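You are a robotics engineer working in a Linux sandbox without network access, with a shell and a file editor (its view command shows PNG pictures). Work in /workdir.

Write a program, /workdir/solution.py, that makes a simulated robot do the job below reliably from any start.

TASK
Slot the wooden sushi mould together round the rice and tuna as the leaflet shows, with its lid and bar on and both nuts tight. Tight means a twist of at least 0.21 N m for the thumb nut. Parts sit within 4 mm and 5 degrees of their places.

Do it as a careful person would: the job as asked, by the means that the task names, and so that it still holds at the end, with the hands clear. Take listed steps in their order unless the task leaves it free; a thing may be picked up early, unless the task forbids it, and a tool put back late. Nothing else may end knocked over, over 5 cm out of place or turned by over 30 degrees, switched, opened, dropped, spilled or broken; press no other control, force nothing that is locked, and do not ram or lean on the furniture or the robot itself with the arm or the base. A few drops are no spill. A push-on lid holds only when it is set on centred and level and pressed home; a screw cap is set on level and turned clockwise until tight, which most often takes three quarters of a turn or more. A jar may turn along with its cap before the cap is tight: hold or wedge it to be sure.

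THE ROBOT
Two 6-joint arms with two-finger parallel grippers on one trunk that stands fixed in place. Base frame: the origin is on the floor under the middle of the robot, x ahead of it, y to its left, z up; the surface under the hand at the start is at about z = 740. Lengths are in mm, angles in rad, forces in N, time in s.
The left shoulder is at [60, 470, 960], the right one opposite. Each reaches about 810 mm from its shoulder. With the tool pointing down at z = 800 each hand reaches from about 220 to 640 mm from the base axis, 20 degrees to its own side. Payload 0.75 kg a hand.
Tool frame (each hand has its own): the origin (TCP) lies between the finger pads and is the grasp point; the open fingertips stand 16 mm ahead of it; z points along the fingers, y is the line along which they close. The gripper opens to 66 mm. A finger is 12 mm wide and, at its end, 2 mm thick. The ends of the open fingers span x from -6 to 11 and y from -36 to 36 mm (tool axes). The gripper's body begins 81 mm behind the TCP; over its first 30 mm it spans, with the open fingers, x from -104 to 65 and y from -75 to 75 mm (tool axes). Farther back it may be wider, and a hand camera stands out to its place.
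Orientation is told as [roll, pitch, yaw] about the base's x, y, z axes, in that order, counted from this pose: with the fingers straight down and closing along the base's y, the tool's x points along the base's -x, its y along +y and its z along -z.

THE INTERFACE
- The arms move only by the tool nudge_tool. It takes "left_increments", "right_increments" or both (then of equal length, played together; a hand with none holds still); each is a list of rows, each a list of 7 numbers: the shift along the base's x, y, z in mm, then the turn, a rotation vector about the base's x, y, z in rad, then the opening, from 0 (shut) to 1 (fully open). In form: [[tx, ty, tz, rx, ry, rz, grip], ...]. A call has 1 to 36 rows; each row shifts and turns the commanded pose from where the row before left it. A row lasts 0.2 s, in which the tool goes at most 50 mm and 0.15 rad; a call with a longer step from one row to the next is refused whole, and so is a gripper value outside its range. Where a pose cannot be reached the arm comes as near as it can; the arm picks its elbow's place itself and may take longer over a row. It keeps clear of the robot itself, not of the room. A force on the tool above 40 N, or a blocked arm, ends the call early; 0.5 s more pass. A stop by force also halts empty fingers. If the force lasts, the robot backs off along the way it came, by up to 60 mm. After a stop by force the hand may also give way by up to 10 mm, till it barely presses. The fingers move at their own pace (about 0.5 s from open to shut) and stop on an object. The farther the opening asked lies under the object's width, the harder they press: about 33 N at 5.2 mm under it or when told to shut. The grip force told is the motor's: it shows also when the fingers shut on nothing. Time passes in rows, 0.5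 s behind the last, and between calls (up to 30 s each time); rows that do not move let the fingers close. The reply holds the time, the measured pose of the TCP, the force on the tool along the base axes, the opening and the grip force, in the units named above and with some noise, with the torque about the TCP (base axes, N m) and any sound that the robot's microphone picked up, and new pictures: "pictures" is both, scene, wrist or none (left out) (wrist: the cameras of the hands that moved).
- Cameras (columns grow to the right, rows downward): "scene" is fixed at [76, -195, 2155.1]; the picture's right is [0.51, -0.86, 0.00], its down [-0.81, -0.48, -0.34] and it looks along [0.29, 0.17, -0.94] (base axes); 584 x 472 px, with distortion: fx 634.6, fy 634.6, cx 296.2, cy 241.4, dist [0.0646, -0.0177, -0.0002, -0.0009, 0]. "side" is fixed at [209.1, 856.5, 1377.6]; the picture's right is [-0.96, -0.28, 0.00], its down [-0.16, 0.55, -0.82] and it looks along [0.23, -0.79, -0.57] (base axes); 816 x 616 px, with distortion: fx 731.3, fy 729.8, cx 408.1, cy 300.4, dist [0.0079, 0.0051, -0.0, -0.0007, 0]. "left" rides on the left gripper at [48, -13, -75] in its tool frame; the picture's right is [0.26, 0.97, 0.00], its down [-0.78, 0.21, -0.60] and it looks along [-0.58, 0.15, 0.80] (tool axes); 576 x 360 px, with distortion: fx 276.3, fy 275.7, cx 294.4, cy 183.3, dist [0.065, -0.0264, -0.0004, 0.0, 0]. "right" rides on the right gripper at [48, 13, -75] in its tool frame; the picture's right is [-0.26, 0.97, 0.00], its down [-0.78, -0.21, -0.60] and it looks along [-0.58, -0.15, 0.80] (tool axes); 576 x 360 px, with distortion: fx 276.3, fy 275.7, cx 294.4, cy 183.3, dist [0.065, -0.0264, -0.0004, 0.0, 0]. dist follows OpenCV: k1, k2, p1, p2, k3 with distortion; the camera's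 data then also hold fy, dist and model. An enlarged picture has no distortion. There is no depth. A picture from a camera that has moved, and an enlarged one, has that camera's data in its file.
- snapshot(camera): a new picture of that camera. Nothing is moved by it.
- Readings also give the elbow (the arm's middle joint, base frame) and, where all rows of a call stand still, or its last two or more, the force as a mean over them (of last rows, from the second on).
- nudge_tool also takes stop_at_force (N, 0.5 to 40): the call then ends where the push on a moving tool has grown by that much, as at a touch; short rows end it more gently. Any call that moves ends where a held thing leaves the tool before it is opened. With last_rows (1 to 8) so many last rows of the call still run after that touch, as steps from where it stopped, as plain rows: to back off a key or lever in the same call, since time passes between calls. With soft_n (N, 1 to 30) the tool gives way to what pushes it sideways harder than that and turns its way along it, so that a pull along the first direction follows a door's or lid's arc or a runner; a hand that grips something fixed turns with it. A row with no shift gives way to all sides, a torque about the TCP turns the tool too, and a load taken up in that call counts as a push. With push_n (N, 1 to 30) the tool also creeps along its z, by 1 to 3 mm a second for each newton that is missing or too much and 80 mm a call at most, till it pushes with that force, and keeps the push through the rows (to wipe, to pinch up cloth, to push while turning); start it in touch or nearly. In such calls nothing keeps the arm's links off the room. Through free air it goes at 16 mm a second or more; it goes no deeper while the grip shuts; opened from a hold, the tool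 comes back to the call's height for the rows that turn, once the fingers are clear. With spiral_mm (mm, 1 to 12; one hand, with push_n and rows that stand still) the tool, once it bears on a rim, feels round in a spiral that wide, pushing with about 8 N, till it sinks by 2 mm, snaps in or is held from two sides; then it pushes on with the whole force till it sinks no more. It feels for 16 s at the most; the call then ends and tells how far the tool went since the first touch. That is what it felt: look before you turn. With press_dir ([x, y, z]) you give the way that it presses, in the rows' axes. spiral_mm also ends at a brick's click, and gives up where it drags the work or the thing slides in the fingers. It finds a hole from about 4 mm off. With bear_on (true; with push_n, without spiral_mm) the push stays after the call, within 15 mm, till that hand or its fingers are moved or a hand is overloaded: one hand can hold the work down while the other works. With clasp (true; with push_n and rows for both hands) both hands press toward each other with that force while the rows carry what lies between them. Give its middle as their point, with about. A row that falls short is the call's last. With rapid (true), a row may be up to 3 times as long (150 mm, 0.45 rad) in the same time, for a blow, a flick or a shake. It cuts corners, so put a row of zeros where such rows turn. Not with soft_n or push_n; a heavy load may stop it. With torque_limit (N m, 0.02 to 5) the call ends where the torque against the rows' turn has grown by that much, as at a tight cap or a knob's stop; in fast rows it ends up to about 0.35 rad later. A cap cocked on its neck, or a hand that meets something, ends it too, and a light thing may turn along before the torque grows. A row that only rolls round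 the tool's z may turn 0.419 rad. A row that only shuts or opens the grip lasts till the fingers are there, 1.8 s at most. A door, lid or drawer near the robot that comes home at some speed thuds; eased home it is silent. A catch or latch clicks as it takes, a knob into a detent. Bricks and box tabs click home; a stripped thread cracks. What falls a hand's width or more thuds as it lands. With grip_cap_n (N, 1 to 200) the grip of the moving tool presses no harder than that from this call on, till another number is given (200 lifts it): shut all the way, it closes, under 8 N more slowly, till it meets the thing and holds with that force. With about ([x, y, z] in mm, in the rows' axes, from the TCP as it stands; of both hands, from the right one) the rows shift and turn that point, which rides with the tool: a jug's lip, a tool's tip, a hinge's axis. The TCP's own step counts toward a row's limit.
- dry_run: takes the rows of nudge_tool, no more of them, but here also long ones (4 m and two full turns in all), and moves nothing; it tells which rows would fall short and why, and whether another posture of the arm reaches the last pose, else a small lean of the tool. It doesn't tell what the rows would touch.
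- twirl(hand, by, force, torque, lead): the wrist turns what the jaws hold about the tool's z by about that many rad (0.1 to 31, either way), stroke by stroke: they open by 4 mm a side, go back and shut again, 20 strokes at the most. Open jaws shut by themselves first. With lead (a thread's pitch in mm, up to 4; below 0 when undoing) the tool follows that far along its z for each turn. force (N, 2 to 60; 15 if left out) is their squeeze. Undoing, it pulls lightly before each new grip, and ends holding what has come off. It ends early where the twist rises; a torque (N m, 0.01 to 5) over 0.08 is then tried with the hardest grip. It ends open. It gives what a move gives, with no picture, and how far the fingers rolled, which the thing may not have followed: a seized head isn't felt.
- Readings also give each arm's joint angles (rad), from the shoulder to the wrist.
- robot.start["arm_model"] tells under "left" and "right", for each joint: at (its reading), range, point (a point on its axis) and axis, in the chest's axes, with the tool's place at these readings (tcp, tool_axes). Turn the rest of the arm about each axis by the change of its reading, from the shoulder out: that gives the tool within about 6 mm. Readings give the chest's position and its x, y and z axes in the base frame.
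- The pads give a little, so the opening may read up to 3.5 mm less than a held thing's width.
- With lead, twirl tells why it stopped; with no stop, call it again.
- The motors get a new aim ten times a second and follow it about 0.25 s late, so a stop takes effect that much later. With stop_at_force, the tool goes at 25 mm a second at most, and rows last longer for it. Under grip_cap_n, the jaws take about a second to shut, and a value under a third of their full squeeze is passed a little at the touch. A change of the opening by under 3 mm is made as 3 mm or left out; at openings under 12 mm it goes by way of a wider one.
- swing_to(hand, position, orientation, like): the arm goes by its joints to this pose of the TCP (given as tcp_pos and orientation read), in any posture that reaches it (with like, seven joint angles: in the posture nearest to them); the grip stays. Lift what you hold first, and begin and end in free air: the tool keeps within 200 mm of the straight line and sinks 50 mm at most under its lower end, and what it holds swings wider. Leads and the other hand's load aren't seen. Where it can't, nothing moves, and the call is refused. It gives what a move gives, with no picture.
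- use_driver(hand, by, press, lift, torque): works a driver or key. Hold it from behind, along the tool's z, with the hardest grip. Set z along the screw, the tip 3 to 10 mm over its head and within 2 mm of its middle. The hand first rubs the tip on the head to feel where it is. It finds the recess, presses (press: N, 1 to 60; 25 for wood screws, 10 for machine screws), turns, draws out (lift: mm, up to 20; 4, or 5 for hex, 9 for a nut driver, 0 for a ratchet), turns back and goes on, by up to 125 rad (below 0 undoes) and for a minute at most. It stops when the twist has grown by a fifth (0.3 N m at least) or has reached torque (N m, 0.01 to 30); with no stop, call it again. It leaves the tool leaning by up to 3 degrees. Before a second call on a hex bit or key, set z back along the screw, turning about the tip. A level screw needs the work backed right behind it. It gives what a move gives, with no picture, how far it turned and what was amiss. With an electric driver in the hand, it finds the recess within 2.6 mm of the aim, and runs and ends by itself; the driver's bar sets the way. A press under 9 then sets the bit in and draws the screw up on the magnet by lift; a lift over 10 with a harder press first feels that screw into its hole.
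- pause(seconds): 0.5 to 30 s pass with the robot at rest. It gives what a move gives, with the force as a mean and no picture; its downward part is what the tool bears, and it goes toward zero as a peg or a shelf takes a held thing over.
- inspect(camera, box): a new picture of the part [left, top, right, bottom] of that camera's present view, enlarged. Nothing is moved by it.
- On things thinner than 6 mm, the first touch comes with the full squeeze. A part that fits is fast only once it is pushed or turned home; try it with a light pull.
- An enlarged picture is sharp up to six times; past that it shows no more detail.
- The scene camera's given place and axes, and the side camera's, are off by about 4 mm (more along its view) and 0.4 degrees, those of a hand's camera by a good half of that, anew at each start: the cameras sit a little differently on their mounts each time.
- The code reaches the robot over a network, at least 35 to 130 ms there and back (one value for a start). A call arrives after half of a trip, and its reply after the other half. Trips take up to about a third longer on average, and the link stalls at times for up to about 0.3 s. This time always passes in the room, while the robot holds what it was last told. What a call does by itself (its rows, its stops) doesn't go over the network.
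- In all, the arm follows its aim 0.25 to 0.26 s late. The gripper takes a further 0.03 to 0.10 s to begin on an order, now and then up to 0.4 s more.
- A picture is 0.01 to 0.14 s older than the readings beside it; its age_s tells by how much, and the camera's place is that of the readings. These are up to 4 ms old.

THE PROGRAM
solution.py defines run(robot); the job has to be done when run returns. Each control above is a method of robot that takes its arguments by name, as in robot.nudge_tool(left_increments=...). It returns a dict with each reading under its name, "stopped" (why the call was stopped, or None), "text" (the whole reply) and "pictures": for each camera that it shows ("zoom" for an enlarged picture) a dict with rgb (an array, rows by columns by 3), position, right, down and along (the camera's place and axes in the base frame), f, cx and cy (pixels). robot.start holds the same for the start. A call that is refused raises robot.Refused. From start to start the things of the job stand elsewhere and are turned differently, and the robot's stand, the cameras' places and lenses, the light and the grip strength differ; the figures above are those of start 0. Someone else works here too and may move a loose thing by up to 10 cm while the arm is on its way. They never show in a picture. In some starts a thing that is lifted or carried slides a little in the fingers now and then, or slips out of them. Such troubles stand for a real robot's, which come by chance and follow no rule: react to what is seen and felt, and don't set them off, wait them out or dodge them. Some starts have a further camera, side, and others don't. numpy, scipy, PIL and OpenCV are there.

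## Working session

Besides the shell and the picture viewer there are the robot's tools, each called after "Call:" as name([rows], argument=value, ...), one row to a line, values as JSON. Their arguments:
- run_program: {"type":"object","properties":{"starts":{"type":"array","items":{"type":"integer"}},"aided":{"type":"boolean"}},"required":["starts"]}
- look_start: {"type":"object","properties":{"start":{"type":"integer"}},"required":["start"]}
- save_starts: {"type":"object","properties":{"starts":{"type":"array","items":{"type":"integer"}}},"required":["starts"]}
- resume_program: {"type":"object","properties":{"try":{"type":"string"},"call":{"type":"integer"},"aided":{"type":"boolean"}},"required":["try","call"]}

Start 0 reads:
time: 0.0
left_tcp_pos: [305.5, 178.7, 1069.9]
left_orientation: [0.012, 0.009, -0.004]
left_contact_force: [0.2, 0.0, -0.6]
left_moment: [-0.05, -0.01, 0.02]
left_finger_gap: 66.0
left_gripper_force: 0.1
left_joint angles: [0.871, 0.084, 0.0, 1.436, 0.0, 1.637, 0.867]
left_elbow: [113.8, 405.0, 1254.0]
right_tcp_pos: [274.5, -88.8, 1074.8]
right_orientation: [-0.012, 0.007, 0.006]
right_contact_force: [-0.2, 0.2, 0.1]
right_moment: [-0.01, 0.03, 0.02]
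right_finger_gap: 66.0
right_gripper_force: 0.0
right_joint angles: [1.058, 0.293, 0.0, 1.129, 0.0, 1.735, 1.052]
right_elbow: [130.1, -345.0, 1230.0]
chest position: [0.1, -0.1, 960.0]
chest axes: [[1.0, 0.0, 0.0], [0.0, 1.0, 0.0], [0.0, 0.0, 1.0]]
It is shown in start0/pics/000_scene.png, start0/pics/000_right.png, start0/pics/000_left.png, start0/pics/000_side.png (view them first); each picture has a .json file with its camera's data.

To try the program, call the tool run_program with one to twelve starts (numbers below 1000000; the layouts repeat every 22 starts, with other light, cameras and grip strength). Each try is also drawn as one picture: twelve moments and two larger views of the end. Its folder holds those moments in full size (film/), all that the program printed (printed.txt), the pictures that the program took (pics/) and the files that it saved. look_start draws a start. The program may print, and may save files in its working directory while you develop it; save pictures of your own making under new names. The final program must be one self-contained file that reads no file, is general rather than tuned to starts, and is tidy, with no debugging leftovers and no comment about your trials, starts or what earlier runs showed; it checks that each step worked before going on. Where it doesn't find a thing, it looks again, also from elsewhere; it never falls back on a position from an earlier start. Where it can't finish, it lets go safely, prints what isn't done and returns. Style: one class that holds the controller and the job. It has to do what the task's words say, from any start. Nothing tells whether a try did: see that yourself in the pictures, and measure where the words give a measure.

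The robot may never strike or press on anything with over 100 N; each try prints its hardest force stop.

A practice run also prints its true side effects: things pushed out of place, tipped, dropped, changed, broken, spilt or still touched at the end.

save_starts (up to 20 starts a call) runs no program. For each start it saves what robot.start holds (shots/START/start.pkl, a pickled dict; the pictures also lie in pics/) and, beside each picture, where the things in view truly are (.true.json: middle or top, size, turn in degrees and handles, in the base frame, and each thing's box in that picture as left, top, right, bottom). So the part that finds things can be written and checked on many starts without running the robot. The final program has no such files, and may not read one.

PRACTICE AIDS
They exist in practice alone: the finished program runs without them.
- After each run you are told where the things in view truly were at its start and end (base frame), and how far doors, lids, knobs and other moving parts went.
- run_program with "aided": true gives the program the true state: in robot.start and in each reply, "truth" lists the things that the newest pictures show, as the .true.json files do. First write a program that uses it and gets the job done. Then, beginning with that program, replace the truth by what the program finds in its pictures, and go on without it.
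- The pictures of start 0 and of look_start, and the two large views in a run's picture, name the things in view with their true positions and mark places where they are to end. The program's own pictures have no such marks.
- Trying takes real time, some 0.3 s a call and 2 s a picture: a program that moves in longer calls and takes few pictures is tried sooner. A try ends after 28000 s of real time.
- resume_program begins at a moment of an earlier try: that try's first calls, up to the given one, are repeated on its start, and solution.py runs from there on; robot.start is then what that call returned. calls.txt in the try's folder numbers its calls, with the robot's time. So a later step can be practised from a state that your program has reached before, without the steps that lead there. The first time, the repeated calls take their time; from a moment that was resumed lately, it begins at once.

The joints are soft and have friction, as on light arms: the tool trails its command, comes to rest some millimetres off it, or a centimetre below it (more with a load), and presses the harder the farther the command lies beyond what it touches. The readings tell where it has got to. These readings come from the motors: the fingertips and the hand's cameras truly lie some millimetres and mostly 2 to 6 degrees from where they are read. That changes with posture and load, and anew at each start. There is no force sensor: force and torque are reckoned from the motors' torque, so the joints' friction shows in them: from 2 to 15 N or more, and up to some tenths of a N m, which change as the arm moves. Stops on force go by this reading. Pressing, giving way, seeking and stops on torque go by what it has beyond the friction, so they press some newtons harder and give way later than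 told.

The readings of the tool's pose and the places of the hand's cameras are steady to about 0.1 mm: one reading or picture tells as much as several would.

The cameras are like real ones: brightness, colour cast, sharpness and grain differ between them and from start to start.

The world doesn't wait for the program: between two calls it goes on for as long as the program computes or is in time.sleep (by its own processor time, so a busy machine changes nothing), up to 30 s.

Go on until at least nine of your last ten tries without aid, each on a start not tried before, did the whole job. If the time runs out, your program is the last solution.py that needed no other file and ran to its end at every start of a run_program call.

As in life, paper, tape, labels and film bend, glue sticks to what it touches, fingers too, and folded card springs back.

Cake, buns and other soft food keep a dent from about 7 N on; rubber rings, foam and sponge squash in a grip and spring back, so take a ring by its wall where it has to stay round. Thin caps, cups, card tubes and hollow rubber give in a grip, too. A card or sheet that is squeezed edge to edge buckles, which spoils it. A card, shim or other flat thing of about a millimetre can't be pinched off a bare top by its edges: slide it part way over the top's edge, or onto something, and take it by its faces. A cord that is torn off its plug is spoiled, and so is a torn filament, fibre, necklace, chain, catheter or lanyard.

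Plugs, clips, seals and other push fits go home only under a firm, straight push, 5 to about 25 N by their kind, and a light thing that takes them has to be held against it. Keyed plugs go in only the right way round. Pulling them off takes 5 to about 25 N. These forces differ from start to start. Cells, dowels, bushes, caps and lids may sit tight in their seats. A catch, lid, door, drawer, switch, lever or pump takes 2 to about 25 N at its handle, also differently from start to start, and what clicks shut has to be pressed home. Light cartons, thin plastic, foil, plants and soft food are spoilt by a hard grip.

```bash
cd /workdir; ls -laR . | head -60; cat start0/pics/*.json; nproc; free -g; python3 -c "import cv2, numpy, scipy; print(cv2.__version__, numpy.__version__, scipy.__version__)"; pip list 2>/dev/null
```

```text
.:
total 16
drwxr-xr-x  4 agent agent 4096 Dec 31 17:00 .
drwxr-xr-x 22 root  root  4096 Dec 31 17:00 ..
drwxr-xr-x  2 agent agent 4096 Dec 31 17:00 pics
drwxr-xr-x  3 agent agent 4096 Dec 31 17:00 start0

./pics:
total 8
drwxr-xr-x 2 agent agent 4096 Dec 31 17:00 .
drwxr-xr-x 4 agent agent 4096 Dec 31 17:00 ..

./start0:
total 12
drwxr-xr-x 3 agent agent 4096 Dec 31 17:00 .
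drwxr-xr-x 4 agent agent 4096 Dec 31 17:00 ..
drwxr-xr-x 2 agent agent 4096 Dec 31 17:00 pics

./start0/pics:
total 1644
drwxr-xr-x 2 agent agent   4096 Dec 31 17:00 .
drwxr-xr-x 3 agent agent   4096 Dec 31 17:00 ..
-rw-r--r-- 1 agent agent    270 Jan  1  1970 000_left.json
-rw-r--r-- 1 agent agent 293924 Jan  1  1970 000_left.png
-rw-r--r-- 1 agent agent    273 Jan  1  1970 000_right.json
-rw-r--r-- 1 agent agent 255059 Jan  1  1970 000_right.png
-rw-r--r-- 1 agent agent    274 Jan  1  1970 000_scene.json
-rw-r--r-- 1 agent agent 386890 Jan  1  1970 000_scene.png
-rw-r--r-- 1 agent agent    272 Jan  1  1970 000_side.json
-rw-r--r-- 1 agent agent 714606 Jan  1  1970 000_side.png
{"position": [258.3, 165.1, 1145.1], "right": [-0.253, 0.9674, 0.0137], "down": [0.7815, 0.1959, 0.5924], "along": [0.5704, 0.1605, -0.8056], "f": 276.3, "cx": 294.4, "cy": 183.3, "fy": 275.7, "dist": [0.065, -0.0264, -0.0004, 0.0, 0], "model": "radial", "age_s": 0.044}{"position": [227.2, -74.7, 1150.6], "right": [0.2516, 0.9678, -0.0144], "down": [0.7805, -0.1941, 0.5942], "along": [0.5722, -0.1607, -0.8042], "f": 276.3, "cx": 294.4, "cy": 183.3, "fy": 275.7, "dist": [0.065, -0.0264, -0.0004, 0.0, 0], "model": "radial", "age_s": 0.044}{"position": [76.0, -195.0, 2155.1], "right": [0.5052, -0.863, 0.0], "down": [-0.8125, -0.4756, -0.3372], "along": [0.291, 0.1703, -0.9414], "f": 634.6, "cx": 296.2, "cy": 241.4, "fy": 634.6, "dist": [0.0646, -0.0177, -0.0002, -0.0009, 0], "model": "radial", "age_s": 0.066}{"position": [209.1, 856.5, 1377.6], "right": [-0.9602, -0.2793, 0.0], "down": [-0.1603, 0.5511, -0.8189], "along": [0.2287, -0.7863, -0.574], "f": 731.3, "cx": 408.1, "cy": 300.4, "fy": 729.8, "dist": [0.0079, 0.0051, -0.0, -0.0007, 0], "model": "radial", "age_s": 0.092}2
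               total        used        free      shared  buff/cache   available
Mem:               3           0           3           0           0           3
Swap:              0           0           0
4.12.0 2.3.5 1.16.1
```

View /workdir/start0/pics/000_scene.png

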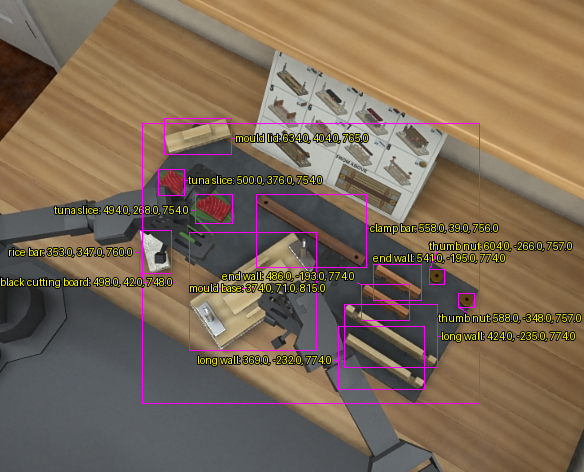

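View /workdir/start0/pics/000_right.png

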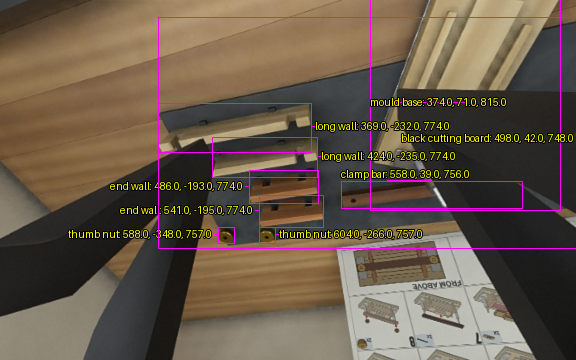

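View /workdir/start0/pics/000_left.png

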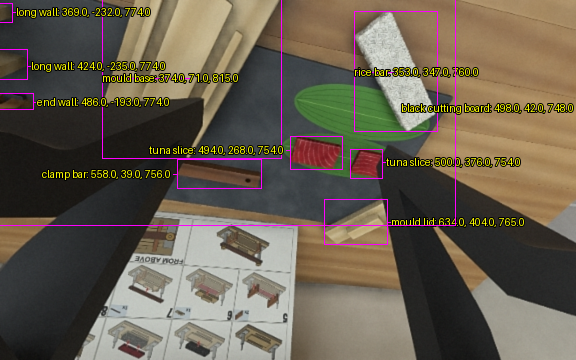

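View /workdir/start0/pics/000_side.png

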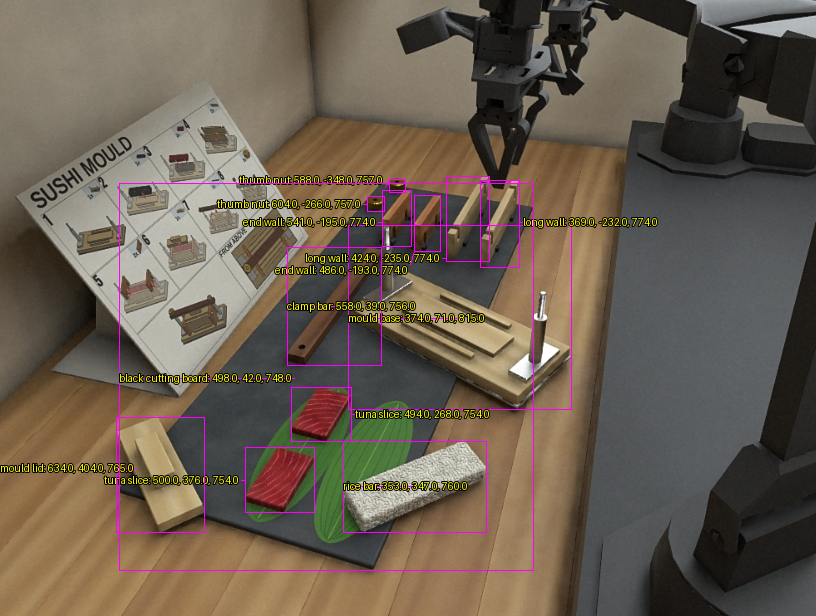

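Call:
save_starts(starts=[0,1,2,3,4,5,6,7,8,9,10,11,12,13,14,15,16,17,18,19])

```text
shots/0: start.pkl, pics/000_scene.true.json, pics/000_right.true.json, pics/000_left.true.json, pics/000_side.true.json
shots/1: start.pkl, pics/000_scene.true.json, pics/000_right.true.json, pics/000_left.true.json, pics/000_side.true.json
shots/2: start.pkl, pics/000_scene.true.json, pics/000_right.true.json, pics/000_left.true.json, pics/000_side.true.json
shots/3: start.pkl, pics/000_scene.true.json, pics/000_right.true.json, pics/000_left.true.json, pics/000_side.true.json
shots/4: start.pkl, pics/000_scene.true.json, pics/000_right.true.json, pics/000_left.true.json, pics/000_side.true.json
shots/5: start.pkl, pics/000_scene.true.json, pics/000_right.true.json, pics/000_left.true.json, pics/000_side.true.json
shots/6: start.pkl, pics/000_scene.true.json, pics/000_right.true.json, pics/000_left.true.json, pics/000_side.true.json
shots/7: start.pkl, pics/000_scene.true.json, pics/000_right.true.json, pics/000_left.true.json, pics/000_side.true.json
shots/8: start.pkl, pics/000_scene.true.json, pics/000_right.true.json, pics/000_left.true.json, pics/000_side.true.json
shots/9: start.pkl, pics/000_scene.true.json, pics/000_right.true.json, pics/000_left.true.json, pics/000_side.true.json
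shots/10: start.pkl, pics/000_scene.true.json, pics/000_right.true.json, pics/000_left.true.json, pics/000_side.true.json
shots/11: start.pkl, pics/000_scene.true.json, pics/000_right.true.json, pics/000_left.true.json, pics/000_side.true.json
shots/12: start.pkl, pics/000_scene.true.json, pics/000_right.true.json, pics/000_left.true.json, pics/000_side.true.json
shots/13: start.pkl, pics/000_scene.true.json, pics/000_right.true.json, pics/000_left.true.json, pics/000_side.true.json
shots/14: start.pkl, pics/000_scene.true.json, pics/000_right.true.json, pics/000_left.true.json, pics/000_side.true.json
shots/15: start.pkl, pics/000_scene.true.json, pics/000_right.true.json, pics/000_left.true.json, pics/000_side.true.json
shots/16: start.pkl, pics/000_scene.true.json, pics/000_right.true.json, pics/000_left.true.json, pics/000_side.true.json
shots/17: start.pkl, pics/000_scene.true.json, pics/000_right.true.json, pics/000_left.true.json, pics/000_side.true.json
shots/18: start.pkl, pics/000_scene.true.json, pics/000_right.true.json, pics/000_left.true.json, pics/000_side.true.json
shots/19: start.pkl, pics/000_scene.true.json, pics/000_right.true.json, pics/000_left.true.json, pics/000_side.true.json
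```

```bash
cd /workdir; ls -R shots | head -40; cat shots/0/pics/*scene*.true.json; which gcc g++ cc; python3 --version; python3 -c "import torch" ; python3 -c "import matplotlib"; python3 -c "import sklearn"; python3 -c "import numba"; python3 -c "import mujoco"
```

```text
shots:
0
1
10
11
12
13
14
15
16
17
18
19
2
3
4
5
6
7
8
9

shots/0:
pics
start.pkl

shots/0/pics:
000_left.json
000_left.png
000_left.true.json
000_right.json
000_right.png
000_right.true.json
000_scene.json
000_scene.png
000_scene.true.json
000_side.json
000_side.png
000_side.true.json

{"time_s": 0.0, "things": [{"name": "mould base", "centre": [374.0, 71.0, 815.0], "size": [290.0, 130.0, 132.0], "yaw": 156.0, "tilt": 0, "foot_top_z": [749.0, 881.0], "box": [189, 232, 316, 350]}, {"name": "rice bar", "centre": [353.0, 347.0, 760.0], "size": [155.0, 46.0, 24.0], "yaw": 48.0, "tilt": 7, "foot_top_z": [740.0, 780.0], "box": [139, 230, 171, 273]}, {"name": "tuna slice", "centre": [500.0, 376.0, 754.0], "size": [76.0, 46.0, 11.0], "yaw": -93.0, "tilt": 0, "foot_top_z": [749.0, 760.0], "box": [158, 169, 184, 195]}, {"name": "tuna slice", "centre": [494.0, 268.0, 754.0], "size": [76.0, 46.0, 11.0], "yaw": -93.0, "tilt": 0, "foot_top_z": [749.0, 760.0], "box": [195, 194, 232, 223]}, {"name": "long wall", "centre": [369.0, -232.0, 774.0], "size": [220.0, 12.0, 50.0], "yaw": -93.0, "tilt": 0, "foot_top_z": [749.0, 799.0], "box": [338, 326, 424, 389]}, {"name": "long wall", "centre": [424.0, -235.0, 774.0], "size": [220.0, 12.0, 50.0], "yaw": -93.0, "tilt": 0, "foot_top_z": [749.0, 799.0], "box": [344, 304, 437, 367]}, {"name": "end wall", "centre": [486.0, -193.0, 774.0], "size": [110.0, 12.0, 50.0], "yaw": -93.0, "tilt": 0, "foot_top_z": [749.0, 799.0], "box": [361, 284, 409, 320]}, {"name": "end wall", "centre":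 [541.0, -195.0, 774.0], "size": [110.0, 12.0, 50.0], "yaw": -93.0, "tilt": 0, "foot_top_z": [749.0, 799.0], "box": [373, 264, 421, 300]}, {"name": "mould lid", "centre": [634.0, 404.0, 765.0], "size": [157.0, 48.0, 32.0], "yaw": -41.0, "tilt": 0, "foot_top_z": [749.0, 781.0], "box": [164, 118, 231, 154]}, {"name": "clamp bar", "centre": [558.0, 39.0, 756.0], "size": [290.0, 26.0, 14.0], "yaw": -93.0, "tilt": 0, "foot_top_z": [749.0, 763.0], "box": [256, 194, 366, 267]}, {"name": "thumb nut", "centre": [604.0, -266.0, 757.0], "size": [30.0, 30.0, 16.0], "yaw": -157.0, "tilt": 0, "foot_top_z": [749.0, 765.0], "box": [429, 269, 444, 284]}, {"name": "thumb nut", "centre": [588.0, -348.0, 757.0], "size": [30.0, 30.0, 16.0], "yaw": -64.0, "tilt": 0, "foot_top_z": [749.0, 765.0], "box": [458, 293, 474, 307]}, {"name": "black cutting board", "centre": [498.0, 42.0, 748.0], "size": [800.0, 300.0, 17.0], "yaw": -93.0, "tilt": 0, "foot_top_z": [740.0, 757.0], "box": [142, 123, 479, 403]}]}Python 3.13.15which: no gcc in (/usr/local/sbin:/usr/local/bin:/usr/sbin:/usr/bin:/sbin:/bin)
which: no g++ in (/usr/local/sbin:/usr/local/bin:/usr/sbin:/usr/bin:/sbin:/bin)
which: no cc in (/usr/local/sbin:/usr/local/bin:/usr/sbin:/usr/bin:/sbin:/bin)
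Traceback (most recent call last):
  File "<string>", line 1, in <module>
    import torch
ModuleNotFoundError: No module named 'torch'
Traceback (most recent call last):
  File "<string>", line 1, in <module>
    import matplotlib
ModuleNotFoundError: No module named 'matplotlib'
Traceback (most recent call last):
  File "<string>", line 1, in <module>
    import sklearn
ModuleNotFoundError: No module named 'sklearn'
Traceback (most recent call last):
  File "<string>", line 1, in <module>
    import numba
ModuleNotFoundError: No module named 'numba'
```

Call:
save_starts(starts=[20,21,22,23,24,25,26,27,28,29,30,31,32,33,34,35,36,37,38,39])

```text
shots/20: start.pkl, pics/000_scene.true.json, pics/000_right.true.json, pics/000_left.true.json, pics/000_side.true.json
shots/21: start.pkl, pics/000_scene.true.json, pics/000_right.true.json, pics/000_left.true.json, pics/000_side.true.json
shots/22: start.pkl, pics/000_scene.true.json, pics/000_right.true.json, pics/000_left.true.json, pics/000_side.true.json
shots/23: start.pkl, pics/000_scene.true.json, pics/000_right.true.json, pics/000_left.true.json, pics/000_side.true.json
shots/24: start.pkl, pics/000_scene.true.json, pics/000_right.true.json, pics/000_left.true.json, pics/000_side.true.json
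shots/25: start.pkl, pics/000_scene.true.json, pics/000_right.true.json, pics/000_left.true.json, pics/000_side.true.json
shots/26: start.pkl, pics/000_scene.true.json, pics/000_right.true.json, pics/000_left.true.json, pics/000_side.true.json
shots/27: start.pkl, pics/000_scene.true.json, pics/000_right.true.json, pics/000_left.true.json, pics/000_side.true.json
shots/28: start.pkl, pics/000_scene.true.json, pics/000_right.true.json, pics/000_left.true.json, pics/000_side.true.json
shots/29: start.pkl, pics/000_scene.true.json, pics/000_right.true.json, pics/000_left.true.json, pics/000_side.true.json
shots/30: start.pkl, pics/000_scene.true.json, pics/000_right.true.json, pics/000_left.true.json, pics/000_side.true.json
shots/31: start.pkl, pics/000_scene.true.json, pics/000_right.true.json, pics/000_left.true.json, pics/000_side.true.json
shots/32: start.pkl, pics/000_scene.true.json, pics/000_right.true.json, pics/000_left.true.json, pics/000_side.true.json
shots/33: start.pkl, pics/000_scene.true.json, pics/000_right.true.json, pics/000_left.true.json, pics/000_side.true.json
shots/34: start.pkl, pics/000_scene.true.json, pics/000_right.true.json, pics/000_left.true.json, pics/000_side.true.json
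shots/35: start.pkl, pics/000_scene.true.json, pics/000_right.true.json, pics/000_left.true.json, pics/000_side.true.json
shots/36: start.pkl, pics/000_scene.true.json, pics/000_right.true.json, pics/000_left.true.json, pics/000_side.true.json
shots/37: start.pkl, pics/000_scene.true.json, pics/000_right.true.json, pics/000_left.true.json, pics/000_side.true.json
shots/38: start.pkl, pics/000_scene.true.json, pics/000_right.true.json, pics/000_left.true.json, pics/000_side.true.json
shots/39: start.pkl, pics/000_scene.true.json, pics/000_right.true.json, pics/000_left.true.json, pics/000_side.true.json
```

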